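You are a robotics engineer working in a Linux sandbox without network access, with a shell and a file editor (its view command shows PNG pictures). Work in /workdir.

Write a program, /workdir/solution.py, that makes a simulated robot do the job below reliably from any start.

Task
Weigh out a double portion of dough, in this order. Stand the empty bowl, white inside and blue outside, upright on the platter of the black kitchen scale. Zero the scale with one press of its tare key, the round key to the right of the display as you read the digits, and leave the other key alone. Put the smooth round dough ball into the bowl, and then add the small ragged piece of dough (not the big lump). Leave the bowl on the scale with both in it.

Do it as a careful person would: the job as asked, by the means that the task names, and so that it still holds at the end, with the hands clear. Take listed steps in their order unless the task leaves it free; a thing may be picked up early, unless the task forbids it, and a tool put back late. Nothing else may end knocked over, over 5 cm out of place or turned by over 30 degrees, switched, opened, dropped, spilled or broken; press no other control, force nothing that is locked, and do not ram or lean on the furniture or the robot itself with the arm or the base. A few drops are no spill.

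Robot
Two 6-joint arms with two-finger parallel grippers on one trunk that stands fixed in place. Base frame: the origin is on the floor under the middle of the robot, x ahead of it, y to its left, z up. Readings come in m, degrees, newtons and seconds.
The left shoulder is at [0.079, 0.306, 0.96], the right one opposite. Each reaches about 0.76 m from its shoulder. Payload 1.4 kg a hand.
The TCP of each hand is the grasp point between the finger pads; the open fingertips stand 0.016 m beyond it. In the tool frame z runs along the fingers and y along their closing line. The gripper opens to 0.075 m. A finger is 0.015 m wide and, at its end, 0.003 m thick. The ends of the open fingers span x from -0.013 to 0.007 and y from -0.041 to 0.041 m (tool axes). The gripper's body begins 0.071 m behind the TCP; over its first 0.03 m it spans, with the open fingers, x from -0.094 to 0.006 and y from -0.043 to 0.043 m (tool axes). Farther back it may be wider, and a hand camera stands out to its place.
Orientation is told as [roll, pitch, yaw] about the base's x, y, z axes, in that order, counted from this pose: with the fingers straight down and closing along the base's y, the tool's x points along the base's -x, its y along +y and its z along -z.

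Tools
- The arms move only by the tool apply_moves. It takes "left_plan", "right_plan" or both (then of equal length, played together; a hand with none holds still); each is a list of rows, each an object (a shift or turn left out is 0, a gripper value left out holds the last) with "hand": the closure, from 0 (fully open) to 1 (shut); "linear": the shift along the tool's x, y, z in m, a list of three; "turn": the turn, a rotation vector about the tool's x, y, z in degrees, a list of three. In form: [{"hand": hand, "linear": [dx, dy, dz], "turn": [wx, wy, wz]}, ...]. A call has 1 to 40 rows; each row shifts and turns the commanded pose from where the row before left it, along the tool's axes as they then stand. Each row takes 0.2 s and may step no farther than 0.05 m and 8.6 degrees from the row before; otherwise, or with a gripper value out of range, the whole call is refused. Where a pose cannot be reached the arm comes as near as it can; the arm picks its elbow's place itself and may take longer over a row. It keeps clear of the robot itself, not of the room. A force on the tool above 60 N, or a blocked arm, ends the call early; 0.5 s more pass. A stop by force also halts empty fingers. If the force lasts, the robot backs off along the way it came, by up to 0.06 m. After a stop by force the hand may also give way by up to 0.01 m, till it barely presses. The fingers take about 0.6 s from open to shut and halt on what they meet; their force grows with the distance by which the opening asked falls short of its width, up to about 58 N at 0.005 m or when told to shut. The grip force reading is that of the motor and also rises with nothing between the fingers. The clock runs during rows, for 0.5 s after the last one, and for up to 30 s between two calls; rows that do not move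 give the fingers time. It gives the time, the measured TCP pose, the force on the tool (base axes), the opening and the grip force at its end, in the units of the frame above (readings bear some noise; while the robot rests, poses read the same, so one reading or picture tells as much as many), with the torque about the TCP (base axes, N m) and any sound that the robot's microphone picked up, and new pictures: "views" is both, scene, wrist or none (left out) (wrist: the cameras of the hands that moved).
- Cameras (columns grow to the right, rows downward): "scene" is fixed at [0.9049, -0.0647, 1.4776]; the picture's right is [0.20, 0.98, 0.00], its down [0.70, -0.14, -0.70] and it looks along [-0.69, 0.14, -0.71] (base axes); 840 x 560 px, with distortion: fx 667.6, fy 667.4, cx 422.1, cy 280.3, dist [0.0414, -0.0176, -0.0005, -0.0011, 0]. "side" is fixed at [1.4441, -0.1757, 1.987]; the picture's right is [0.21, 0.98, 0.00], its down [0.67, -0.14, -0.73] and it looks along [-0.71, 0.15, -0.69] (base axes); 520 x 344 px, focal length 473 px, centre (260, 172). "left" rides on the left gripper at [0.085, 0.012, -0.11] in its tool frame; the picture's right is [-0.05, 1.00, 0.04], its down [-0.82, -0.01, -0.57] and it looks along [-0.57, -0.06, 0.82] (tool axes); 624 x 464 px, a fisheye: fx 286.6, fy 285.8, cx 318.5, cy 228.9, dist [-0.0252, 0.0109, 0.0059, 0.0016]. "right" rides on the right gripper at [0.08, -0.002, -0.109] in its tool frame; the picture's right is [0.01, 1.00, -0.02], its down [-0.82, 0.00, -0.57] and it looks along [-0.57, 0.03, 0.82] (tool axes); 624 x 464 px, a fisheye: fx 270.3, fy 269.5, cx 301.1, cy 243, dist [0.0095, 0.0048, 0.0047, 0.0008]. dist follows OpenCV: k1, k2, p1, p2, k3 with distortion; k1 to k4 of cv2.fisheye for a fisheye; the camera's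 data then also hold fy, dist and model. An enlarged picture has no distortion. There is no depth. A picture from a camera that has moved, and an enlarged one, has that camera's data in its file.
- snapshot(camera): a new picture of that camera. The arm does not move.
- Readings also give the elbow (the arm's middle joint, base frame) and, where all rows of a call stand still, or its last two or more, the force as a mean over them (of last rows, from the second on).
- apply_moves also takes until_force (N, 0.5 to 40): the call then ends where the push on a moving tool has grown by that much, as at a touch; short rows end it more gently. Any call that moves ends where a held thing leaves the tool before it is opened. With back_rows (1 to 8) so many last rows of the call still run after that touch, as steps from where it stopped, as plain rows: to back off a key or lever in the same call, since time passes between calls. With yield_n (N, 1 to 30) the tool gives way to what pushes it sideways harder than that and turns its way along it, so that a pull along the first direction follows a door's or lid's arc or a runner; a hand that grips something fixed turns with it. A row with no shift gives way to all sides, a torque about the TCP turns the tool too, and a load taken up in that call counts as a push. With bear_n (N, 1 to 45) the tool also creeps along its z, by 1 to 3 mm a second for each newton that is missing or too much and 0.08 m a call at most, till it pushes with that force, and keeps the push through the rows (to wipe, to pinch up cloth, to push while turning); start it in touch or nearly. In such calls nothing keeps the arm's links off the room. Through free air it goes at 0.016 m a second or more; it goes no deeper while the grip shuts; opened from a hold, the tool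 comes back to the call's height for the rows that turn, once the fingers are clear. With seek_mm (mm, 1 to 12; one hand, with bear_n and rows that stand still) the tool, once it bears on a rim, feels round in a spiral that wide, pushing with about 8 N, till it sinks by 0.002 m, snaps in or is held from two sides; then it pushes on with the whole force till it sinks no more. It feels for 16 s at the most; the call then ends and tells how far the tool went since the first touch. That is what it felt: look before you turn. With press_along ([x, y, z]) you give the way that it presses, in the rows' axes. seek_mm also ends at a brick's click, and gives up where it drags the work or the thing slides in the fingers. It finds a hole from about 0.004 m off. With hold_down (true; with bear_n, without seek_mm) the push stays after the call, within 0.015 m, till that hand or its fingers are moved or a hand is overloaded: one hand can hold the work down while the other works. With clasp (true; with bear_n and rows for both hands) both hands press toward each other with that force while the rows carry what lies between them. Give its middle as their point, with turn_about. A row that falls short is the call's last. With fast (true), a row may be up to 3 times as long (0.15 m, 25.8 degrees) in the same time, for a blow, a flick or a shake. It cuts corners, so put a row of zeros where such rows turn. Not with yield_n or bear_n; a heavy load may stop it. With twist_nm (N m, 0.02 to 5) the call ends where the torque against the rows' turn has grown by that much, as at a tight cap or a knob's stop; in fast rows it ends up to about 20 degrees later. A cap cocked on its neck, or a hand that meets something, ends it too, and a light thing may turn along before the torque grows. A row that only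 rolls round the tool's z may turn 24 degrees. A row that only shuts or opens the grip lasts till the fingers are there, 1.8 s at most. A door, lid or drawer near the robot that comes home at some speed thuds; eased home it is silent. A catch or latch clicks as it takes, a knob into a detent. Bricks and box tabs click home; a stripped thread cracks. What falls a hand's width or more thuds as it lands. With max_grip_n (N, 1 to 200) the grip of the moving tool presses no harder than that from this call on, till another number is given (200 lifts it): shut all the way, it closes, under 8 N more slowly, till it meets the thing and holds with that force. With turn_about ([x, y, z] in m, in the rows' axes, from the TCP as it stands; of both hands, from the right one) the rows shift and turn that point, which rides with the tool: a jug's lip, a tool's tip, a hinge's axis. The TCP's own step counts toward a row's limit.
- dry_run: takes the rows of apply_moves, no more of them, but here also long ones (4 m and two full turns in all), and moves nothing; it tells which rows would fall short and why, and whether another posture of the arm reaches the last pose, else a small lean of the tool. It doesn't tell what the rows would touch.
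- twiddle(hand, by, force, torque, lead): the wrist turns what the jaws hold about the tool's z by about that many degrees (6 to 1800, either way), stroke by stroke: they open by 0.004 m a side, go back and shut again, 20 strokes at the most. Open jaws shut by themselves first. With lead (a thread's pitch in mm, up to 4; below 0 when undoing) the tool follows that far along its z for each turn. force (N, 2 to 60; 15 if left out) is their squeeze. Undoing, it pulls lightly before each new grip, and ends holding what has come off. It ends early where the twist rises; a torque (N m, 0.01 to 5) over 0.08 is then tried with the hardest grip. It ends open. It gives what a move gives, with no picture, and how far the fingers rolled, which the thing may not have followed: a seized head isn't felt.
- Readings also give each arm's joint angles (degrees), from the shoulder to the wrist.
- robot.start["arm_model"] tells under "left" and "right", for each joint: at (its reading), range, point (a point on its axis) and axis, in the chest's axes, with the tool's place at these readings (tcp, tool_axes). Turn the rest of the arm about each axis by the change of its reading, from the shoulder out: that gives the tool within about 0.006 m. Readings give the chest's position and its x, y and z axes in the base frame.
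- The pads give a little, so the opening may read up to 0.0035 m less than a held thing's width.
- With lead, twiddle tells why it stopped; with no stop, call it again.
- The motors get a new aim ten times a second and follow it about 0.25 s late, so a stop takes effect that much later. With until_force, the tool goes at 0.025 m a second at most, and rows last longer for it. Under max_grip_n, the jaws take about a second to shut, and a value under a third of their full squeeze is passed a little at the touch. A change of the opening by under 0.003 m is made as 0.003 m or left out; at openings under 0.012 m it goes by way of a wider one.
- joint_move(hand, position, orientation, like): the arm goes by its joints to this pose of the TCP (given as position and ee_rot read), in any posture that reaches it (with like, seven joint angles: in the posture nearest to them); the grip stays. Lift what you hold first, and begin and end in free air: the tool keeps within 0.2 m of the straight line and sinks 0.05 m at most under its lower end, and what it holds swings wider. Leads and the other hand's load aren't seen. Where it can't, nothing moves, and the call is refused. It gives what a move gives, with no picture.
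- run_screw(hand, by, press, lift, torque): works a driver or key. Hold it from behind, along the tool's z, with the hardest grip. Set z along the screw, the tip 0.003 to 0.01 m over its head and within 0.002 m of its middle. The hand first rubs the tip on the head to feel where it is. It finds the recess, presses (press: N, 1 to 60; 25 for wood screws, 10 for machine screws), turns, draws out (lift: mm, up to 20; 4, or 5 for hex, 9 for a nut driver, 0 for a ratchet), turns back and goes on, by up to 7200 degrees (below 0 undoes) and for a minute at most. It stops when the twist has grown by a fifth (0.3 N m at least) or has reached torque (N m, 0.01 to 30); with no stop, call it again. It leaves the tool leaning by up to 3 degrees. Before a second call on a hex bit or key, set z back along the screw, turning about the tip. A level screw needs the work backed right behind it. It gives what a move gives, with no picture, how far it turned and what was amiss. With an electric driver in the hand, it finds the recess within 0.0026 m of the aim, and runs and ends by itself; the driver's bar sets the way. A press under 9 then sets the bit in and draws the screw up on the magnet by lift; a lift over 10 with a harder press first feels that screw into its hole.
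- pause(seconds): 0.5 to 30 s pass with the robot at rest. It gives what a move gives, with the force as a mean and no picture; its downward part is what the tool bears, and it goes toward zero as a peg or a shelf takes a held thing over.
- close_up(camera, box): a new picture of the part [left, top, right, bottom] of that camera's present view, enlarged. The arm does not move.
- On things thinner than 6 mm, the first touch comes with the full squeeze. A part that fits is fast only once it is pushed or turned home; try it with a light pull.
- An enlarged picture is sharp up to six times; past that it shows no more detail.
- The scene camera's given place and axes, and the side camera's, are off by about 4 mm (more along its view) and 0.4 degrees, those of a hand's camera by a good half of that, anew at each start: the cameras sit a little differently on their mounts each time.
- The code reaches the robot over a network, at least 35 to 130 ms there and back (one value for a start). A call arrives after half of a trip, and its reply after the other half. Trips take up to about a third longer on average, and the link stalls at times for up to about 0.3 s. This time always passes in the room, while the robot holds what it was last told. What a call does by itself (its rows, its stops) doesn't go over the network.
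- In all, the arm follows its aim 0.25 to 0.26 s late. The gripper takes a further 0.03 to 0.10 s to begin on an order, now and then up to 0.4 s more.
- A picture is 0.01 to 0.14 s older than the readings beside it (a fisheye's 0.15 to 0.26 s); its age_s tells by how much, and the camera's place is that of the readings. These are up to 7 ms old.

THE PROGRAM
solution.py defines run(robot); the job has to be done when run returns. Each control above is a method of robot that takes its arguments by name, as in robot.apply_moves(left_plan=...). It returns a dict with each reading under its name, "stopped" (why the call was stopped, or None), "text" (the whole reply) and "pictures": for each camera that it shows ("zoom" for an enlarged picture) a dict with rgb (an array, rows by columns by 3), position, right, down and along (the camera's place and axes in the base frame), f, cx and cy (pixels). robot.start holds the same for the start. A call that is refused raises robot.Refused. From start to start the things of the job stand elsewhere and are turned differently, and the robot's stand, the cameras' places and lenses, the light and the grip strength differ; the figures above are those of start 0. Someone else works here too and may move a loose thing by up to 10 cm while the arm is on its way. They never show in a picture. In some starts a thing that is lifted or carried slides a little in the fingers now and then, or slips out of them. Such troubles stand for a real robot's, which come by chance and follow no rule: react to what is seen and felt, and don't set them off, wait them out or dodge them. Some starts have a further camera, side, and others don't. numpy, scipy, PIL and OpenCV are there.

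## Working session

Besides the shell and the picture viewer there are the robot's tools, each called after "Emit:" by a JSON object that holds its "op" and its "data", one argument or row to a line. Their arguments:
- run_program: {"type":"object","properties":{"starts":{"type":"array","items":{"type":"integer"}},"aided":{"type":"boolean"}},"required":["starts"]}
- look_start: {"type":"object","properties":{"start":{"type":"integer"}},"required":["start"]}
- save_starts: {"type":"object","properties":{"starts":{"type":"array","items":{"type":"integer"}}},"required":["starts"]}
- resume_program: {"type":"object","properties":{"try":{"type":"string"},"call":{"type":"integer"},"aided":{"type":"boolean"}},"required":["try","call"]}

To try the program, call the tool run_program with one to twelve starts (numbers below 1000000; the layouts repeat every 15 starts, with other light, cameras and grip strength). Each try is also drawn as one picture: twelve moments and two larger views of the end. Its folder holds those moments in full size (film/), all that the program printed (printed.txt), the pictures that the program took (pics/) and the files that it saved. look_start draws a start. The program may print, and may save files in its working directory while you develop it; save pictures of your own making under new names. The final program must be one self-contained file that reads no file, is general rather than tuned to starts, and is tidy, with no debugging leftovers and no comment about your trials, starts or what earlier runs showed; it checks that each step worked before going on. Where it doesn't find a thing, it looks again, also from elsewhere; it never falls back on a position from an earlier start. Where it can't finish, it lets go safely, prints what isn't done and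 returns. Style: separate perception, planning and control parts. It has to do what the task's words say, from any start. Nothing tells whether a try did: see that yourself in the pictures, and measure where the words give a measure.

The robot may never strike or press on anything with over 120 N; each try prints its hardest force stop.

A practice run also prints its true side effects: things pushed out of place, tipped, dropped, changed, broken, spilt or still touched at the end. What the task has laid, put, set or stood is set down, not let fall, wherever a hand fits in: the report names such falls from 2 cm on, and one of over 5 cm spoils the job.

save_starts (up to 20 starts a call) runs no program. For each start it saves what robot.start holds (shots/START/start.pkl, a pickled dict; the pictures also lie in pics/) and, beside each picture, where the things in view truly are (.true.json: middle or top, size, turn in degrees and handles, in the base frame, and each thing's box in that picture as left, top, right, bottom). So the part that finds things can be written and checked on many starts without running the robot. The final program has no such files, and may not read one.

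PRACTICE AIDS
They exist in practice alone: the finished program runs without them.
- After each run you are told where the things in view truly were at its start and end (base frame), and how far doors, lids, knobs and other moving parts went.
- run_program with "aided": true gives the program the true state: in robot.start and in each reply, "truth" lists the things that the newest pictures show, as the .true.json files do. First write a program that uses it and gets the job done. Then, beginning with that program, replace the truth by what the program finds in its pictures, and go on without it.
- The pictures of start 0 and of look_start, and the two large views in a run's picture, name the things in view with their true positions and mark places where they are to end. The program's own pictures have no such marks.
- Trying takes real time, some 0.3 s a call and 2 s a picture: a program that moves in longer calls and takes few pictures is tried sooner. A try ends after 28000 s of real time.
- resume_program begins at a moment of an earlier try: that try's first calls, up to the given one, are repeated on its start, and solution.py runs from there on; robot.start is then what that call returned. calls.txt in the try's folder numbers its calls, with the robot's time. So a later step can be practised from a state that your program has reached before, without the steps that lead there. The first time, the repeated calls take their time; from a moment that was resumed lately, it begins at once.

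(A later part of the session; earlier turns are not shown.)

```bash
cd /workdir/dev; cat parts/40_kin.py parts/50_plan.py
```

```text
# ---------------------------------------------------------------- the arms' model

class Kinematics:
    """One arm as its motors read it: a turning shoulder, three parallel joints, a wrist pitch and a roll."""

    SHOULDER, UPPER, FORE, LAST, BEND = 0.02, 0.264, 0.25224, 0.074, np.radians(13.76)
    WRIST_TO_TCP = np.array([0.044, 0.0, 0.1663])

    def __init__(self, side):
        self.base = np.array([0.06, 0.3 * side, 0.9601])
        self.low = np.radians([-148, -88, 25, -88, -88, -118])
        self.high = np.radians([148, 118, 175, 88, 88, 118])

    def forward(self, q):
        upper = q[..., 1]
        fore, last = upper + q[..., 2] - self.BEND, upper + q[..., 2] + q[..., 3]
        out = self.SHOULDER + self.UPPER * np.sin(upper) + self.FORE * np.sin(fore) + self.LAST * np.sin(last)
        up = self.UPPER * np.cos(upper) + self.FORE * np.cos(fore) + self.LAST * np.cos(last)
        R = rot(2, q[..., 0]) @ rot(1, last) @ rot(0, q[..., 4]) @ rot(2, q[..., 5])
        return self.base + out[..., None] * heading(q[..., 0]) + up[..., None] * UP + R @ self.WRIST_TO_TCP, R

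    def inverse(self, p, R):
        """The joint angles for a pose; one out of reach gives angles beyond the limits."""
        wrist = p - R @ self.WRIST_TO_TCP - self.base
        pan = np.arctan2(wrist[..., 1], wrist[..., 0])
        M = rot(2, -pan) @ R
        last = np.arctan2(M[..., 0, 2], M[..., 2, 2]) % (2 * np.pi)
        out = norm(wrist[..., :2]) - self.SHOULDER - self.LAST * np.sin(last)
        up = wrist[..., 2] - self.LAST * np.cos(last)
        fold = np.arccos(np.clip((out ** 2 + up ** 2 - self.UPPER ** 2 - self.FORE ** 2)
                                 / (2 * self.UPPER * self.FORE), -1, 1))
        upper = np.arctan2(out, up) - np.arctan2(self.FORE * np.sin(fold), self.UPPER + self.FORE * np.cos(fold))
        elbow = fold + self.BEND
        return np.stack([pan, upper, elbow, last - upper - elbow, -np.arcsin(np.clip(M[..., 1, 2], -1, 1)),
                         np.arctan2(M[..., 1, 0], M[..., 1, 1])], -1)

    def margin(self, q):
        return np.minimum(q - self.low, self.high - q).min(-1)


class ArmModel:
    """Where the hand truly is at given readings: offsets of the joints and of the base, fitted to its sightings."""

    SPREAD = np.array([0.01] + [0.05] * 5 + [0.005] * 3 + [0.005] * 3)
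    PLAY = np.array([0.002] * 3 + [0.007] * 3)

    def __init__(self, side):
        self.kinematics = Kinematics(side)
        self.offsets = np.zeros(12)
        self.sightings = []

    def pose(self, q, offsets=None):
        offsets = self.offsets if offsets is None else offsets
        p, R = self.kinematics.forward(q + offsets[:6])
        base, lean = self.kinematics.base, turn(offsets[9:])
        return (p - base) @ lean.T + base + offsets[6:9], lean @ R

    def joints(self, p, R):
        base, lean = self.kinematics.base, turn(self.offsets[9:])
        return self.kinematics.inverse((p - base - self.offsets[6:9]) @ lean + base, lean.T @ R) - self.offsets[:6]

    def margin(self, q):
        return np.minimum(self.kinematics.margin(q), self.kinematics.margin(q + self.offsets[:6]))

    def learn(self, q, p, R, covariance):
        """Takes in that the hand was seen at p, R. The newest sighting counts most, as the joints have play."""
        self.sightings.append((q, p, R, covariance))
        qs, ps, Rs, covariances = map(np.array, zip(*self.sightings[-12:]))
        age = np.arange(len(qs))[::-1, None, None]
        weights = np.linalg.inv(np.linalg.cholesky(covariances + (0.03 + age) * np.diag(self.PLAY ** 2)))

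        def misses(offsets):
            p, R = self.pose(qs, offsets)
            miss = np.c_[p - ps, turn_of(R @ Rs.transpose(0, 2, 1))]
            return np.r_[(weights @ miss[..., None]).ravel(), offsets / self.SPREAD]

        self.offsets = least_squares(misses, self.offsets, x_scale=self.SPREAD).x


# ---------------------------------------------------------------- planning

class Trouble(Exception):
    """A step that didn't work out."""


class NoRoom(Trouble):
    """A pose that the hand can't get to."""


@dataclass
class Room:
    """What is known of the things on the table."""
    table_z: float
    scale: Scale = None
    bowl: Bowl = None
    ball: Dough = None
    piece: Dough = None

    def distances(self, points):
        """The distances from points to each thing that is known."""
        found = []
        if self.scale:
            local = (points - self.scale.point(0, DISPLAY_TO_MIDDLE)) @ rot(2, self.scale.angle)
            aside = box_distance(np.abs(local[..., :2]) - SCALE_HALF + 0.035) - 0.035
            found.append(box_distance(np.stack([aside, local[..., 2]], -1)))
            found.append(norm(points - self.scale.point(-KEY_SIDE, 0)) - KEY_RADIUS - 0.004)
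        if self.bowl:
            out, up = norm((points - self.bowl.rim)[..., :2]), points[..., 2] - self.bowl.rim[2]
            found.append(np.where(up > 0, np.hypot(out - self.bowl.radius + 0.001, up),
                                  np.abs(np.hypot(out, up - 0.01) - self.bowl.radius)) - 0.003)
        for dough in filter(None, (self.ball, self.piece)):
            local = (points - dough.middle) @ rot(2, dough.angle)
            half = np.array([dough.length / 2, dough.width / 2, norm(dough.middle - dough.foot) + 0.001])
            found.append(norm(local) * (1 - 1 / (norm(local / half) + 1e-9)))
        return found


def beam_distance(points):
    return box_distance(np.maximum(BEAM_LOW - points, points - BEAM_HIGH))


def post_distance(points, foot, radius):
    """The distance to an upright post that rises from foot."""
    return box_distance(np.stack([norm((points - foot)[..., :2]) - radius, foot[2] - points[..., 2]], -1))


def hand_shape(gap, camera):
    """The hand as spheres in the tool frame: rows of x, y, z and radius."""
    corners = np.array([(0.006, 0.043), (0.006, -0.043), (-0.094, -0.043), (-0.094, 0.043)])
    plate = np.concatenate([line((*a, -0.078), (*b, -0.078), 0.01) for a, b in zip(corners, np.roll(corners, 1, 0))])
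    housing = camera.p - 0.011 * camera.R[:, 2]
    cube = housing + np.array(list(itertools.product((-0.008, 0, 0.008), repeat=3))) @ camera.R.T
    parts = [(finger_points(gap, 0.01), 0.0), (plate, 0.005), (cube, 0.005),
             (line(housing, (-0.015, 0, housing[2]), 0.008), 0.006),
             (line((-0.044, 0, -0.1), (-0.044, 0, -0.19), 0.025), 0.031)]
    return np.concatenate([np.c_[points, np.full(len(points), radius)] for points, radius in parts])


def bowl_shape(bowl):
    """A bowl as spheres: rows of x, y, z and radius."""
    rings = [circle_points(bowl.rim - depth * bowl.axis, bowl.axis, size * bowl.radius, count)[0]
             for depth, size, count in ((0.0, 1.0, 28), (0.035, 0.82, 20), (BOWL_HEIGHT, 0.45, 10))]
    return np.pad(np.concatenate(rings), ((0, 0), (0, 1)))


def hand_turn(yaw, tilt, roll=0.0):
    """Orientations from degrees; a positive tilt swings the fingertips toward the hand's camera."""
    return rot(2, np.radians(yaw)) @ rot(1, np.radians(tilt)) @ rot(0, np.radians(roll)) @ FINGERS_DOWN


class Planner:
    """Poses and paths, as joint angles, for one hand with a given opening and load."""

    def __init__(self, model, camera, room, other_hand, gap, load=None):
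        self.model, self.camera, self.room, self.other_hand, self.gap = model, camera, room, other_hand, gap
        self.shape = hand_shape(gap, camera)
        self.body = np.flatnonzero(self.shape[:, 2] < -0.04)
        self.guarded = np.maximum(self.shape[:, 3], 0.005)  # the radii as the robot's own guard has them
        self.laden = load is not None
        if self.laden:
            self.shape = np.r_[self.shape, load]

    def clearances(self, q):
        """How much room is left, in m: to the table, the robot, each thing and the joints' limits."""
        def placed(pose, count=None):
            return pose[0][..., None, :] + self.shape[:count, :3] @ np.swapaxes(pose[1], -1, -2)

        kinematics = self.model.kinematics
        p, R = self.model.pose(q)
        side_motor = p - R @ kinematics.WRIST_TO_TCP + R @ rot(2, -q[..., 5]) @ [-0.06, 0, 0]
        points = np.concatenate([placed((p, R)), side_motor[..., None, :]], -2)
        radii = np.r_[self.shape[:, 3], 0.042]
        on_robot = points - self.model.offsets[6:9]
        posts = np.min([post_distance(on_robot, np.array(foot), radius)
                        for foot, radius in (*ROBOT_POSTS, (self.other_hand, 0.1))], 0)
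        height = points[..., 2] - self.room.table_z
        as_read = beam_distance(placed(kinematics.forward(q), len(self.guarded)) - [0.003, 0, 0.002]) - self.guarded
        found = [(d - radii).min(-1) for d in (height, beam_distance(on_robot), posts, *self.room.distances(points))]
        found += [3 * as_read.min(-1), (height - radii)[..., self.body].min(-1), 0.15 * self.model.margin(q) - 0.004]
        return np.stack(found, -1)

    def strain(self, q):
        """A cost that grows as room runs out."""
        room = self.clearances(q)
        return (np.exp(-np.maximum(room, 0) / 0.009) + (room < 0) * (1 - 400 * room)).sum(-1)

    def best(self, poses, low, high, near, what):
        """The easiest posture of a family of poses, favouring those like near.

        poses maps arrays of parameters, each between low and high, to places, orientations and costs."""
        random = np.random.default_rng(0)
        span = np.subtract(high, low)
        tried = low + span * random.random((6000, len(span)))
        for spread in (0.06, 0.06, 0.04, 0.025, 0.015, 0.008, 0.0):
            p, R, cost = poses(*tried.T)
            q = self.model.joints(p, R)
            cost = (cost + 0.02 * (q[:, 4:] ** 2).sum(-1) + 0.1 * norm(q - near)
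                    + 60 * np.maximum(-self.model.margin(q), 0))
            likely = np.argsort(cost)[:1600]
            cost = cost[likely] + np.concatenate([self.strain(part) for part in np.array_split(q[likely], 8)])
            fittest = likely[np.argsort(cost)[:12]]
            varied = tried[fittest].repeat(16, 0) + spread * span * random.normal(size=(12 * 16, len(span)))
            tried = np.r_[tried[fittest], np.clip(varied, low, high)]
        if self.clearances(q[fittest[0]]).min() < 0 or cost.min() > 20:
            raise NoRoom(f"there is no room for the hand to {what}")
        return q[fittest[0]]

    def sees(self, p, R, targets):
        """Whether the camera has all these points in plain view, for each pose."""
        way = np.reshape(targets, (-1, 3)) - p[:, None]
        uv = self.camera.project(way @ R)
        framed = (np.abs(uv - self.camera.size / 2) < self.camera.size / 2 - 30).all(-1)
        column, row = np.moveaxis(np.where(framed[..., None], uv, 0).astype(int), -1, 0)
        eye = p + R @ self.camera.p
        sight = np.linspace(way + p[:, None], eye[:, None], 24)[2:]
        hiding = [beam_distance(sight)] + Room(0.0, bowl=self.room.bowl).distances(sight)
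        return (framed & (self.camera.free[row, column] > 0) & (np.min(hiding, (0, 1)) > 0.004)).all(-1)

    def step_out(self, q, length, turns=True):
        """A pose about this far from q, toward open space."""
        p, R = self.model.pose(q)
        yaw, rise, spin = combinations(np.radians(range(0, 360, 30)), np.radians([0, 15, 30, 45, 60, 75, 87]),
                                       range(5 if turns else 1))
        ways = heading(yaw) * np.cos(rise)[:, None] + np.sin(rise)[:, None] * UP
        spins = 4 * length * np.array([(0, 0, 0), (1, 0, 0), (-1, 0, 0), (0, 1, 0), (0, -1, 0)])[spin]
        ends = self.model.joints(p + length * ways, turn(spins) @ R)
        cost = np.mean([self.strain(on_way) for on_way in np.linspace(q, ends, 4)[1:]], 0)
        return ends[np.argmin(cost - 0.1 * ways[:, 2] - 0.02 * ways[:, 0] + 0.03 * (spin > 0))]

    def clear(self, start, end):
        """Whether the straight way between two postures keeps its distance, the more so away from its ends."""
        length = norm(self.model.pose(end)[0] - self.model.pose(start)[0]) + 0.1 * np.abs(end - start)[3:].max()
        along = np.linspace(0, 1, int(length / 0.012) + 3)[:, None]
        room = self.clearances(start + along * (end - start))
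        wanted = np.minimum(room[0] + 0.25 * length * along, room[-1] + 0.25 * length * (1 - along))
        wanted[:, -1] = room[:, -1]
        return bool((room > np.minimum(wanted, 0.028) - 0.004).all())

    def route(self, start, end):
        """Postures that lead from start to end; both ends work toward open space till they can be joined."""
        head, tail = [start], [end]
        pairs = [(0, 0)]
        for _ in range(24):
            for i, j in pairs:
                if self.clear(head[i], tail[j]):
                    return head[1:i + 1] + tail[j::-1]
            tips = np.array([head[-1], tail[-1]])
            cramped = np.exp(-self.clearances(tips) / 0.015).sum(-1) - 4 * self.model.pose(tips)[0][:, 2]
            side = head if cramped[0] - 0.05 * len(head) > cramped[1] - 0.05 * len(tail) else tail
            side.append(self.step_out(side[-1], 0.03, turns=len(side) > 1))
            pairs = ([(len(head) - 1, j) for j in range(len(tail))] if side is head
                     else [(i, len(tail) - 1) for i in range(len(head))])
        raise Trouble("there is no clear way for the hand")

    def lookout(self, targets, near, distance=0.2):
        """A posture in open space from which the camera sees the targets."""
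        def poses(bearing, rise, far, yaw, tilt):
            R = hand_turn(yaw, tilt)
            ways = heading(bearing) * np.cos(rise)[:, None] + np.sin(rise)[:, None] * UP
            p = np.reshape(targets, (-1, 3)).mean(0) + distance * far[:, None] * ways - R @ self.camera.p
            return p, R, 0.5 * np.cos(rise) ** 2 + 0.3 * np.abs(far - 1) + 30 * ~self.sees(p, R, targets)

        return self.best(poses, [-np.pi, 0.6, 0.85, -180, -15], [np.pi, 1.55, 1.4, 180, 45], near, "look")

    def rim_pinch(self, bowl, near):
        """The posture with the bowl's wall between the fingers."""
        def poses(bearing, way_round, tilt):
            R = (rot(2, bearing) @ rot(1, PINCH_LEAN) @ rot(2, np.copysign(np.pi / 2, way_round)) @ rot(1, tilt)
                 @ FINGERS_DOWN)
            wall = heading(bearing) * (bowl.radius - 0.002 - PINCH_DEPTH * np.tan(PINCH_LEAN)) - PINCH_DEPTH * UP
            return bowl.rim + wall - R @ [-0.005, 0, 0], R, 0.5 * tilt ** 2

        toward_arm = np.arctan2(*(self.model.kinematics.base - bowl.rim)[1::-1])
        return self.best(poses, [toward_arm - 2, -1, -0.4], [toward_arm + 2, 1, 0.4], near, "take the bowl")

    def bowl_set_down(self, held, foot, near):
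        """The posture in which the held bowl (given in the tool frame) stands upright with its foot there."""
        now = self.model.pose(near)[1]
        tip = np.cross(now @ held.axis, UP)
        upright = turn(unit(tip + 1e-12) * np.arctan2(norm(tip), (now @ held.axis)[2])) @ now

        def poses(yaw):
            R = rot(2, yaw) @ upright
            return foot - R @ held.foot, R, 0.0

        return self.best(poses, [-np.pi], [np.pi], near, "set the bowl down")

    def key_press(self, above_key, near):
        """The posture with the shut fingers' lowest edge at this point."""
        def poses(yaw, tilt, roll):
            R = hand_turn(yaw, tilt, roll)
            edge = 0.001 - 0.004 * np.clip(tilt / 15, -1, 1)
            return above_key - edge[:, None] * R[..., 0] - TIP_Z * R[..., 2], R, 1.5 * (1 + R[:, 2, 2])

        return self.best(poses, [-180, -20, -30], [180, 42, 30], near, "press the key")

    def dough_grasp(self, dough, near):
        """The posture with the dough between the fingertips, across its width if there is room."""
        def poses(yaw, tilt, roll, shallow):
            R = hand_turn(yaw, tilt, roll)
            grip = shallow[:, None] / 2 * R[..., 0] + (DOUGH_GRIP_Z + shallow[:, None]) * R[..., 2]
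            extent = dough.extent(R[..., 1])
            cost = (40 * (extent - dough.width) + 30 * (extent > self.gap - 0.01) + 200 * shallow
                    + 0.3 * (1 + R[:, 2, 2]) + 3 * R[:, 2, 1] ** 2)
            return dough.foot + BALL_RADIUS * UP - grip, R, cost

        return self.best(poses, [-180, -20, -25, 0], [180, 46, 25, 0.005], near, f"take the dough {dough.kind}")

    def dough_set_down(self, held, middle, aside, near):
        """The posture with the held point (tool frame) so far to the side of middle, along the closing line."""
        def poses(yaw, tilt, side):
            R = hand_turn(yaw, tilt)
            return middle + np.copysign(aside, side)[:, None] * R[..., 1] - R @ held, R, 0.0

        return self.best(poses, [-180, -25, -1], [180, 15, 1], near, "set the dough down")
```

```bash
cd /workdir/dev; cat parts/60_arm.py parts/70_job.py debug.py
```

```text
# ---------------------------------------------------------------- control

class Arm:
    """Moves one soft arm and keeps track of where its hand truly is."""

    FRICTION = np.radians([0.2, 0.75, 0.35, 0.25, 0.35, 0.45])  # how far each joint trails its aim
    STIFFNESS = np.array([70, 70, 70, 15, 14, 8])  # N m for each radian
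    TOLERANCE = np.radians([0.15, 0.15, 0.15, 0.25, 0.25, 0.6])

    def __init__(self, robot, name):
        self.robot, self.name = robot, name
        self.model = ArmModel(1 if name == "left" else -1)
        self.read(robot.start)
        self.home = self.q
        self.aim = None
        self.lead = np.array([-self.FRICTION, self.FRICTION])  # learnt for either way of turning
        self.mount, self.mount_score = np.zeros(3), 0.35
        self.camera = self.in_tool_frame(robot.start["pictures"][name])
        self.weight, self.weight_at = 0.0, np.zeros(3)  # of a load, in N and in the tool frame

    def read(self, reply):
        self.reply = reply
        self.as_read = (np.array(reply[f"{self.name}_position"], float),
                        Rotation.from_euler("xyz", reply[f"{self.name}_ee_rot"], degrees=True).as_matrix()
                        @ FINGERS_DOWN)
        self.q = self.model.kinematics.inverse(*self.as_read)
        self.gap = reply[f"{self.name}_finger_gap"]

    def send(self, rows, **options):
        self.read(self.robot.apply_moves(**{f"{self.name}_plan": rows}, **options))

    @property
    def pose(self):
        return self.model.pose(self.q)

    def in_tool_frame(self, picture):
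        view, (p, R) = View(picture), self.as_read
        view.p, view.R = (view.p - p) @ R, R.T @ view.R
        if self.mount_score < 0.55 and self.gap > 0.035:
            mount, score = fit_mount(view, self.gap)
            if score > self.mount_score:
                self.mount, self.mount_score = mount, score
        view.p = view.p + self.mount
        mask_fingers(view, self.gap)
        return view

    def look(self, table, survey=False):
        """A new view of the hand's camera, at its true place; and whether the table's grain confirmed that place."""
        self.send([{}], views="wrist")
        self.camera = self.in_tool_frame(self.reply["pictures"][self.name])
        p, R = self.pose
        expected = copy.copy(self.camera)
        expected.p, expected.R, expected.pivot = p + R @ self.camera.p, R @ self.camera.R, p
        for span in np.radians([2.5, 8] if self.model.sightings else [8]):
            view = copy.copy(expected)
            area, covariance = table.register(view, span, survey)
            true_R = view.R @ self.camera.R.T
            true_p = view.p - true_R @ self.camera.p
            if area > 0.22 * span and norm(true_p - p) < 0.012 + 0.15 * span:
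                to_tcp = np.eye(6)
                to_tcp[:3, 3:] = np.cross(np.eye(3), true_p - view.p).T
                self.model.learn(self.q, true_p, true_R, to_tcp @ covariance @ to_tcp.T)
                return view, True
        return expected, False

    def relax(self):
        """Sets the arm's aim to where it stands."""
        self.aim = self.q
        with contextlib.suppress(self.robot.Refused):
            self.read(self.robot.joint_move(hand=self.name, position=self.reply[f"{self.name}_position"],
                                            orientation=self.reply[f"{self.name}_ee_rot"],
                                            like=self.reply[f"{self.name}_joint angles"]))

    def rows_through(self, aims):
        p, R = self.model.kinematics.forward(np.asarray(aims))
        shifts = (np.diff(p, axis=0)[:, None] @ R[:-1])[:, 0]
        turns = np.degrees(turn_of(R[:-1].transpose(0, 2, 1) @ R[1:]))
        return [{"linear": s.tolist(), "turn": t.tolist()} for s, t in zip(shifts, turns)]

    def play(self, corners, paces):
        """Leads the aim through these postures at so many m a row, as far as the robot's own guard lets it go."""
        aims = [self.aim]
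        for corner, pace in zip(corners, paces):
            count = 1
            while any(norm(row["linear"]) > pace or norm(row["turn"]) > 220 * pace
                      for row in self.rows_through(np.linspace(aims[-1], corner, count + 1))):
                count += 1
            aims += list(np.linspace(aims[-1], corner, count + 1)[1:])
        for first in range(0, len(aims) - 1, 40):
            rows = self.rows_through(aims[first:first + 41])
            short = re.search(r"short: rows? (\d+)", self.robot.dry_run(**{f"{self.name}_plan": rows})["text"])
            rows = rows[:int(short[1]) - 1] if short else rows
            self.aim = aims[first + len(rows)]
            self.send(rows or [{}])
            stopped = self.reply["stopped"]
            if stopped:
                self.relax()
                raise Trouble(f"the {self.name} arm was stopped: {stopped}")
            if short:
                break

    def sag(self, q):
        """How far the load pulls each joint from its aim."""
        p, R = self.model.kinematics.forward(q + 1e-4 * np.eye(7, 6))
        heights = (p + R @ self.weight_at)[:, 2]
        return -self.weight * (heights[:6] - heights[6]) / 1e-4 / self.STIFFNESS

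    def leading(self, start, end, aim):
        """The aims that just overcome friction and sag at the start and at the end of a move."""
        moving = np.abs(end - start) > self.TOLERANCE
        leads = self.lead - self.sag(end)
        lead = np.where(end > start, leads[1], leads[0])
        resting = np.clip(aim, *(end + leads))
        return [np.where(moving, start + lead, resting), np.where(moving, end + lead, resting)]

    def follow(self, path, paces):
        if self.aim is None:
            self.relax()
        corners, aims = [self.q, *path], [self.aim]
        for start, end in zip(corners, path):
            aims += self.leading(start, end, aims[-1])
        self.play(aims[1:], [pace for pair in zip([0.012] * len(path), paces) for pace in pair])
        if norm(self.model.pose(path[-1])[0] - self.pose[0]) > 0.03:
            self.play([self.q - self.sag(self.q)], [0.012])
            raise Trouble(f"the {self.name} arm was held up on its way")
        lag = np.clip(self.aim + self.sag(self.q) - self.q, -3 * self.FRICTION, 3 * self.FRICTION)
        for k, way in enumerate((-1, 1)):
            moved = way * (corners[-1] - corners[-2]) > self.TOLERANCE
            band = np.clip(way * (lag - self.lead[1 - k]), self.FRICTION, 2.5 * self.FRICTION)
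            self.lead[k, moved], self.lead[1 - k, moved] = lag[moved], (lag - way * band)[moved]

    def settle(self, q, within):
        """Works off what friction and sag leave of the way to q."""
        for _ in range(3):
            if norm(self.model.pose(q)[0] - self.pose[0]) > within:
                self.follow([q], [0.01])

    def travel(self, planner, q, within=0.005):
        path = planner.route(self.q, q)
        lengths = norm(np.diff(self.model.pose(np.array([self.q, *path]))[0], axis=0))
        self.follow(path, np.clip(lengths / 4, 0.008, 0.02 if planner.laden else 0.03))
        self.settle(q, within)

    def shift(self, by):
        p, R = self.pose
        q = self.model.joints(p + by, R)
        self.follow([q], [0.008])
        self.settle(q, 0.006)

    def sink(self, depth, step):
        """Lowers the aim step by step; yields how far it lies below the hand once that has come to a stand."""
        start, (p, R) = self.q, self.pose
        way = self.model.joints(p - 0.01 * UP, R) - start
        aim = self.leading(start, start + way, self.aim)[0]
        for sunk in np.arange(step, depth, step):
            before = self.pose[0][2]
            self.play([aim + way * sunk / 0.01], [0.005])
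            now = self.pose[0][2]
            yield now - (p[2] - sunk) if before - now < 0.4 * step else 0.0

    def set_gap(self, gap, force=200):
        self.send([{"hand": float(np.clip(1 - gap / FULL_GAP, 0, 1))}], max_grip_n=force)
        if force < 200:
            self.send([{}, {}])


def place_of(thing):
    return thing.rim if isinstance(thing, Bowl) else thing.display if isinstance(thing, Scale) else thing.middle


class Job:
    """The steps of the task."""

    def __init__(self, robot):
        self.robot = robot
        self.arms = self.left, self.right = Arm(robot, "left"), Arm(robot, "right")
        self.table = Table(View(robot.start["pictures"]["scene"]))
        self.room = Room(TABLE_GUESS)

    def planner(self, arm, gap=None, load=None):
        other = self.right if arm is self.left else self.left
        p, R = other.pose
        return Planner(arm.model, arm.camera, self.room, p + R @ [-0.02, 0, TIP_Z],
                       arm.gap if gap is None else gap, load)

    # Finding things

    def survey(self):
        """Measures the table's height and finds the things."""
        self.left.look(self.table, survey=True)
        self.room.table_z = self.table.z
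        for kind in ("scale", "bowl", "ball", "piece"):
            setattr(self.room, kind, self.find(kind, self.table.scene))

    def scene_view(self):
        return self.table.adopt(self.robot.snapshot(camera="scene")["pictures"]["scene"])

    def find(self, kind, view, near=None, reach=0.14):
        room = self.room
        if near is None:
            near, reach = np.r_[WORK_MIDDLE, room.table_z], 0.62
        if kind == "scale":
            return find_scale(view, room.table_z, near, reach)
        if kind == "bowl":
            on_scale = room.scale and find_bowl(view, room.scale.platter[2], room.scale.platter, 0.07)
            return on_scale or find_bowl(view, room.table_z, near, reach)

        def on_table(grid):
            allowed = grid[..., 0] > 0
            if room.scale:
                allowed &= ~room.scale.covers(view.at_height(grid, room.scale.display[2]), -0.005)
            if room.bowl:
                allowed &= norm(view.at_height(grid, room.bowl.rim[2]) - room.bowl.rim) > room.bowl.radius
            return allowed

        return find_dough(view, kind, room.table_z, near, reach, on_table)

    def search(self, kind):
        """Looks for a thing with the scene camera, then with the hands' cameras from several places."""
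        found = self.find(kind, self.scene_view())
        for x, y in SEARCH_SPOTS:
            if found:
                break
            arm = self.left if y > 0 else self.right
            planner = self.planner(arm)
            arm.travel(planner, planner.lookout([x, y, self.room.table_z], arm.home, 0.3))
            found = self.find(kind, arm.look(self.table)[0])
        if not found:
            raise Trouble(f"the {kind} wasn't found")
        setattr(self.room, kind, found)

    def sight(self, arm, kind):
        """Looks at a thing with the hand's camera; gives how far it is from where it was thought to be."""
        before = place_of(getattr(self.room, kind))
        view = arm.look(self.table)[0]
        found = self.find(kind, view, before)
        if found:
            setattr(self.room, kind, found)
        elif norm(arm.pose[0] - before) > 0.07 and view.sample(before[None, None])[1].all():
            known = getattr(self.room, kind)
            self.search(kind)
            if norm(place_of(getattr(self.room, kind)) - before) < 0.012:
                setattr(self.room, kind, known)
        return norm(place_of(getattr(self.room, kind)) - before)

    def close_in(self, arm, kind, plan, standoff):
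        """Brings the hand near the planned posture, till the thing is seen where the plan had it; gives the posture."""
        q = plan(self.planner(arm))
        for _ in range(5):
            planner = self.planner(arm)
            arm.travel(planner, planner.step_out(q, standoff, turns=False), 0.003)
            moved = self.sight(arm, kind)
            q = plan(self.planner(arm))
            if moved < 0.01 and np.abs(q - arm.q).max() < 0.45:
                return q
        raise Trouble(f"the hand didn't get near the {kind}")

    # The bowl

    def place_bowl(self):
        room = self.room
        placed = replace(room.bowl, rim=room.scale.platter + BOWL_HEIGHT * UP)
        arm = min(self.arms, key=lambda arm: max(norm((bowl.rim - arm.model.kinematics.base)[:2])
                                                 for bowl in (room.bowl, placed)))
        arm.set_gap(PINCH_GAP)
        planner = self.planner(arm)
        arm.travel(planner, planner.lookout(room.bowl.rim, planner.rim_pinch(room.bowl, arm.q), 0.22))
        self.sight(arm, "bowl")
        q = self.close_in(arm, "bowl", lambda planner: planner.rim_pinch(room.bowl, arm.q), 0.055)
        arm.travel(self.planner(arm), q, 0.003)
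        arm.set_gap(0.0, BOWL_GRIP_N)
        if arm.gap < 0.002:
            raise Trouble("the fingers missed the bowl's rim")
        p, R = arm.pose
        held = Bowl((room.bowl.rim - p) @ R, UP @ R, room.bowl.radius)
        room.bowl = None
        arm.weight, arm.weight_at = 3.0, held.rim - 0.035 * held.axis
        arm.shift(0.025 * UP)
        view = arm.look(self.table)[0]
        self.held_debug(arm, view, held)
        planner = self.planner(arm, load=bowl_shape(held))
        arm.travel(planner, planner.bowl_set_down(held, room.scale.platter + 0.025 * UP, arm.q), 0.008)
        view = arm.look(self.table)[0]
        self.held_debug(arm, view, held)
        arm.travel(planner, planner.bowl_set_down(held, room.scale.platter + 0.008 * UP, arm.q))
        if not any(pressed > 0.004 for pressed in arm.sink(0.035, 0.003)):
            raise Trouble("the bowl didn't meet the platter")
        arm.weight = 0.0
        arm.play([arm.q], [0.004])
        arm.set_gap(0.03)
        p, R = arm.pose
        room.bowl = Bowl(p + R @ held.rim, UP, held.radius)
        arm.shift(0.05 * unit(UP - R[:, 2]))
        self.sight(arm, "bowl")
        if arm is self.right:
            arm.travel(self.planner(arm), arm.home)

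    def tare(self):
        arm, room = self.left, self.room
        arm.set_gap(0.0)

        def press(planner):
            return planner.key_press(room.scale.tare_key + 0.006 * UP, arm.q)

        planner = self.planner(arm)
        panel = [room.scale.point(side, 0) for side in (-KEY_SIDE, 0, KEY_SIDE)] + [room.bowl.foot + 0.025 * UP]
        self.lookout = planner.lookout(panel, press(planner), 0.24)
        arm.travel(planner, self.lookout)
        self.sight(arm, "scale")
        arm.travel(self.planner(arm), self.close_in(arm, "scale", press, 0.02), 0.002)
        clicked = False
        for pressed in arm.sink(0.035, 0.002):
            if clicked or pressed > 0.02:
                break
            clicked = "click" in arm.reply["text"]
        arm.shift(0.015 * UP)
        arm.travel(self.planner(arm), self.lookout)
        _log("display", read_display(arm.look(self.table)[0], room.scale))

    def add_dough(self, kind):
        arm, room = self.left, self.room
        if not getattr(room, kind):
            self.search(kind)
        gap = 0.041 if kind == "ball" else 0.05

        def grasp(planner):
            return planner.dough_grasp(getattr(room, kind), arm.q)

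        arm.set_gap(gap)
        planner = self.planner(arm)
        arm.travel(planner, planner.lookout(getattr(room, kind).middle, grasp(planner)))
        self.sight(arm, kind)
        arm.travel(self.planner(arm), self.close_in(arm, kind, grasp, 0.03), 0.002)
        arm.look(self.table)
        dough = getattr(room, kind)
        arm.set_gap(0.77 * dough.width if kind == "ball" else 0.62 * dough.width)
        p, R = arm.pose
        held = (dough.middle - p) @ R * [1, 0, 1]
        setattr(room, kind, None)
        planner = self.planner(arm, load=np.array([[*held, 0.009]]))
        arm.travel(planner, planner.step_out(arm.q, 0.03, False))
        arm.look(self.table)
        middle = room.bowl.foot + (BOWL_FLOOR + BALL_RADIUS + 0.004) * UP
        arm.travel(planner, planner.dough_set_down(held, middle + (kind == "piece") * 0.005 * UP, 0.028 if kind == "piece" else 0.0, arm.q), 0.003)
        arm.look(self.table)
        arm.set_gap(arm.gap + 0.014)
        arm.shift(0.07 * UP)
        arm.look(self.table)
        arm.travel(self.planner(arm), self.lookout)
        _log("display", read_display(arm.look(self.table)[0], room.scale))


def run(robot):
    job = Job(robot)
    job.survey()
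    job.place_bowl()
    job.tare()
    job.add_dough("ball")
    job.add_dough("piece")
    job.left.travel(job.planner(job.left), job.left.home)
    job.left.look(job.table)


# ---- development only
import pickle, time, traceback
np.set_printoptions(suppress=True, linewidth=200, precision=4)
_LOG = open('log.txt', 'w'); _V = []; _T = {}; _ST = {'t': 0, 'n': 0}
def _log(*a):
    _LOG.write('%5.1f #%d ' % (_ST['t'], _ST['n']) + ' '.join(str(x) for x in a) + '\n'); _LOG.flush()
_print = print
def print(*a):
    _log('PRINT', *a); _print(*a)
class _Spy:
    def __init__(s, r):
        s.r = r; s.start = r.start; s.Refused = r.Refused; s.note(r.start)
    def note(s, rep):
        _ST['t'] = rep.get('time_s', _ST['t'])
        for t in rep.get('truth') or []:
            o = _T.get(t['name']); _T[t['name']] = t
            if o and 'centre' in t and norm(np.subtract(t['centre'], o['centre'])) > .0025: _log('   truth moved', t['name'], t['centre'], t.get('tilt'))
            if t['name'].endswith('key') and abs(t['now']) > 1e-4: _log('   key', t['name'], t['now'])
    def __getattr__(s, k):
        def f(**kw):
            rep = getattr(s.r, k)(**kw); _ST['n'] += 1; s.note(rep)
            extra = [l for l in rep['text'].split('\n') if not l.startswith(('left_', 'right_', 'chest', 'time_s'))]
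            if k in ('apply_moves', 'joint_move') and (rep['stopped'] or any(w in ' '.join(extra) for w in ('short', 'sound', 'thud', 'click'))): _log('   TEXT', extra)
            if k == 'dry_run' and 'short' in rep['text']: _log('   DRY', rep['text'][:200])
            return rep
        return f
def _wrap(c, n, after):
    g = getattr(c, n)
    def f(*a, **k):
        t = time.process_time(); r = g(*a, **k); after(r, time.process_time() - t, *a, **k); return r
    setattr(c, n, f)
def _mm(v): return (np.asarray(v) * 1e3).round(1)
_wrap(Table, 'register', lambda r, t, s, v, span, *a, **k: _ST.update(area=r[0]))
def _lk(r, t, s, *a, **k):
    v = copy.copy(r[0]); v.rgb = cv2.imencode('.png', v.rgb.astype(np.uint8))[1]; v.free = cv2.imencode('.png', v.free)[1]
    _V.append(dict(view=v.__dict__, truth=copy.deepcopy(_T), pose=s.pose, gap=s.gap, z=a[0].z, t=_ST['t'], step=_ST.get('step'), room={k: getattr(x, '__dict__', x) for k, x in _ST['job'].room.__dict__.items()}))
    _log('look', len(_V) - 1, s.name, 'ok' if r[1] else 'NOT REGISTERED', 'area %.3f' % _ST['area'], 'jump', _mm(s.pose[0] - r[0].pivot), 'tcp', _mm(s.pose[0] - [0, 0, a[0].z]), 'cpu %.1f' % t)
_wrap(Arm, 'look', _lk)
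_N = dict(bowl='cereal bowl', scale='tare key', ball='dough ball', piece='torn dough piece')
def _fd(r, t, s, kind, view, *a, **k):
    p = None if r is None else r.tare_key if kind == 'scale' else place_of(r)
    _log('find', kind, 'hand' if view.fisheye else 'scene', 'NONE' if r is None else '%s err %s score %.2f' % (_mm(p), _mm(p - _T[_N[kind]]['centre']) if _N[kind] in _T else '', r.score), 'cpu %.1f' % t)
_wrap(Job, 'find', _fd)
_wrap(Job, '__init__', lambda r, t, s, *a: _ST.update(job=s))
_wrap(Planner, 'best', lambda r, t, s, *a: _log('plan', a[-1], np.degrees(r).round().astype(int), 'ypr', Rotation.from_matrix(s.model.pose(r)[1] @ FINGERS_DOWN).as_euler('ZYX', degrees=True).round().astype(int), 'clear', _mm(s.clearances(r)).round().astype(int), 'cpu %.1f' % t))
_wrap(Planner, 'route', lambda r, t, s, *a: _log('route', len(r), 'cpu %.1f' % t))
_wrap(Arm, 'travel', lambda r, t, s, pl, q, *a, **k: _log('arrived', _mm(s.pose[0] - s.model.pose(q)[0]), 'F', s.reply[s.name + '_force'], 'gap', s.gap))
_wrap(Arm, 'set_gap', lambda r, t, s, *a, **k: _log('grip', s.gap, s.reply[s.name + '_grip_force']))
_F = []
_wrap(Arm, 'play', lambda r, t, s, *a: _F.append((s.name, _ST['t'], s.aim.copy(), s.q.copy(), s.gap)))
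_sink = Arm.sink
def _s(s, *a, **k):
    for x in _sink(s, *a, **k):
        _log('sink', _mm(x), _mm(s.pose[0]), s.reply[s.name + '_force']); yield x
Arm.sink = _s
def _hd(s, arm, view, held):
    p, R = arm.pose; b = Bowl(p + R @ held.rim, R @ held.axis, held.radius); f = fit_rim(view, b, True)
    _log('held', _mm(b.rim), b.axis, f and (_mm(f.rim - b.rim).tolist(), f.axis.round(3).tolist(), round(float(f.score), 2)))
Job.held_debug = _hd
_run = run
def run(robot):
    try: _run(_Spy(robot))
    except Exception as e: print('EXC', repr(e)); _log(traceback.format_exc())
    pickle.dump(_F, open('joints.pkl', 'wb')); pickle.dump(_V, open('views.pkl', 'wb'))
```

```bash
cd /workdir/dev; cat head.py util.py sv.py sg.py t_g.py; ls; ls /workdir /workdir/runs | head -80
```

```text
import glob,sys
exec(compile(''.join(open(f).read() for f in sorted(glob.glob('/workdir/dev/parts/*.py'))),'/workdir/dev/all.py','exec'))
open('/workdir/dev/all.py','w').write(''.join(open(f).read() for f in sorted(glob.glob('/workdir/dev/parts/*.py'))))
cv2.setNumThreads(1)
from core0 import pose, Kin
from util import *
np.set_printoptions(suppress=True,linewidth=200,precision=4)
def mask_hand(v,P,R,gap):
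    for s in (-1,1):
        g=gap/2
        pts=np.array([[x,s*(g+t),z] for x,z,T in [(.007,.016,.003),(-.005,.016,.003),(.007,-.062,.028),(-.09,-.062,.028),(-.09,-.05,.028),(.007,-.05,.028)] for t in (0,T)])
        pts=np.concatenate([pts[:,None]*(1-t)+pts[None]*t for t in (0,.25,.5)]).reshape(-1,3)
        uv=v.project(P+pts@R.T); uv=uv[uv[:,0]>-5000]
        cv2.fillConvexPoly(v.free,cv2.convexHull(uv.astype(np.int32)),0)
    pts=np.array([[x,y,z] for x in (-.094,.006) for y in (-.06,.06) for z in (-.058,-.085,-.13)])
    uv=v.project(P+pts@R.T); uv=uv[uv[:,0]>-5000]
    cv2.fillConvexPoly(v.free,cv2.convexHull(uv.astype(np.int32)),0)
    v.free=cv2.erode(v.free,disc(8))
SUR={**pickle.load(open('/workdir/dev/sur0.pkl','rb')),**pickle.load(open('/workdir/dev/sur1.pkl','rb'))}
def views(s):
    S=load(s); z,dr,p,R=SUR[s]
    a=View(S['pictures']['scene']); a.shift(dr[:6])
    v=View(S['pictures']['left']); mask_hand(v,*pose(S,'left'),.075); v.p,v.R=p,R
    return z,a,v
def rundir(r): return sorted(glob.glob(f'/workdir/runs/*_start{r}'))[-1] if isinstance(r,int) else '/workdir/runs/'+r
def looks(r):
    L=pickle.load(open(rundir(r)+'/views.pkl','rb'))
    for l in L:
        v=View.__new__(View); v.__dict__=l['view']; v.rgb=cv2.imdecode(v.rgb,1).astype(np.float32); v.free=cv2.imdecode(v.free,0); l['view']=v
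        rm=l['room']; l['room']=Room(rm['table_z'],*[c(**rm[k]) if rm[k] else None for k,c in (('scale',Scale),('bowl',Bowl),('ball',Dough),('piece',Dough))])
    return L
def true_room(s,placed=True):
    T=ltruth(s); z=T['cereal bowl']['foot_top_z'][0]; a=np.radians(T['kitchen scale']['yaw'])
    sc=Scale(np.r_[T['tare key']['centre'][:2],z+KEY_HEIGHT]-KEY_SIDE*heading(a),a)
    c=np.array(T['torn dough piece']['corners'])[:,:2]; ax=np.linalg.eigh(np.cov(c.T))[1][:,1]
    return Room(z,sc,Bowl((sc.platter if placed else np.r_[T['cereal bowl']['centre'][:2],z])+BOWL_HEIGHT*UP,UP,.0745),Dough('ball',np.r_[T['dough ball']['centre'][:2],z+BALL_RADIUS],0,.027,.027),Dough('piece',np.r_[T['torn dough piece']['centre'][:2],z+.009],np.arctan2(ax[1],ax[0]),.046,.028))
def tool_cam(s,h='left',gap=.04):
    S=load(s); P,R=pose(S,h); v=View(S['pictures'][h]); v.p=R.T@(v.p-P); v.R=R.T@v.R; mask_fingers(v,gap); return v
import pickle, json, glob, numpy as np, cv2, os
def load(s):
    return pickle.load(open(f'/workdir/shots/{s}/start.pkl','rb'))
def truth(s):
    T={}
    for f in glob.glob(f'/workdir/shots/{s}/pics/*.true.json'):
        for t in json.load(open(f))['things']: T.setdefault(t['name'],t)
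    return T
def sheet(ims, cols, name, labels=None):
    h=max(i.shape[0] for i in ims); w=max(i.shape[1] for i in ims)
    rows=(len(ims)+cols-1)//cols
    S=np.zeros((rows*h,cols*w,3),np.uint8)
    for k,i in enumerate(ims):
        if i.ndim==2: i=np.dstack([i]*3)
        i=np.ascontiguousarray(i).copy()
        if labels is not None: cv2.putText(i,str(labels[k]),(4,16),0,0.55,(0,255,0),1)
        S[k//cols*h:k//cols*h+i.shape[0],k%cols*w:k%cols*w+i.shape[1]]=i
    cv2.imwrite('/workdir/view/'+name,S[...,::-1])
def rd(f): return cv2.imread(f)[...,::-1].copy()
def pic(run,name):
    d=glob.glob(f'/workdir/runs/{run}*')[0]
    p=json.load(open(f'{d}/pics/{name}.json')); p['rgb']=rd(f'{d}/pics/{name}.png'); return p
def gam(i,g=0.6): return (255*(i/255.)**g).astype(np.uint8)
def ltruth(s):
    T=truth(s)
    for k in range(s%15,80,15):
        for n,t in truth(k).items(): T.setdefault(n,t)
    return T
from head import *
L=looks(int(sys.argv[1])); I=[int(a) for a in sys.argv[2:]] or range(len(L))
k=.5 if len(I)>6 else .75
sheet([cv2.resize(gam(L[i]['view'].rgb,.8),None,fx=k,fy=k,interpolation=cv2.INTER_AREA) for i in I],5 if len(I)>6 else 3,'a.png',list(I))
from head import *
# crops between the fingers for low looks
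ims=[];lab=[]
for s in map(int,sys.argv[1:]):
    for i,l in enumerate(looks(s)):
        p,R=l['pose']
        if p[2]-l['z']<.075 and l['gap']>.012:
            v=l['view']; ims.append(gam(v.sample(facing_grid(v,p+R@[0,0,.018],.045,.0005))[0],.7)); lab.append('%d/%d g%.0f z%.0f'%(s,i,l['gap']*1e3,(p[2]-l['z'])*1e3))
sheet(ims,8,'a.png',lab)
from head import *; import time
from multiprocessing import Pool
def f(s):
    rm=true_room(s); m=ArmModel(1); rng=np.random.default_rng(s); q0=np.radians([0,20,110,45,0,0]); p,R=m.pose(q0)
    m.learn(q0,p+rng.normal(size=3)*.003,turn(rng.normal(size=3)*.04)@R,np.eye(6)*1e-8); m.offsets[6:]=0
    P=Planner(m,tool_cam(s),rm,np.array([.3,-.35,.96]),.04); t=time.time()
    try: q=P.dough_grasp(rm.ball,q0)
    except Trouble: return '%d x=%.3f none'%(s,rm.ball.middle[0])
    p,R=m.pose(q)
    return '%d x=%.3f ypr %s grip %s clear %s %.1fs'%(s,rm.ball.middle[0],Rotation.from_matrix(R@FINGERS_DOWN).as_euler('ZYX',degrees=True).round(),((rm.ball.middle-p)@R*1e3).round(),(P.clearances(q)*1e3).round(),time.time()-t)
print('table beam posts scale bowl ball piece guard heel joints')
print('\n'.join(Pool(2).map(f,[l+15*k for l in (14,3,12,11,6) for k in range(5)]+[2,7,5,13,4,8])))
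all.py
build.sh
cam0.py
cands.pkl
core0.py
debug.py
e1.py
e2.py
e3.py
head.py
o0
o1
parts
sg.py
sur0.pkl
sur1.pkl
sv.py
t_c.py
t_c2.py
t_col.py
t_col2.py
t_colr.py
t_d3.py
t_det.py
t_det2.py
t_fin.py
t_fin2.py
t_g.py
t_j.py
t_reach.py
t_reg.py
t_sur.py
util.py
/workdir:
dev
pics
runs
shots
solution.py
start0
view

/workdir/runs:
002_start0
003_start18
004_start10
004_start14
004_start2
005_start10
005_start14
005_start2
006_start0
010_start10
010_start2
011_start10
012_start10
012_start14
012_start2
012_start21
012_start3
012_start5
013_start10
014_start10
015_start10
015_start14
015_start2
015_start21
015_start3
015_start5
016_start5
017_start10
018_start2
```

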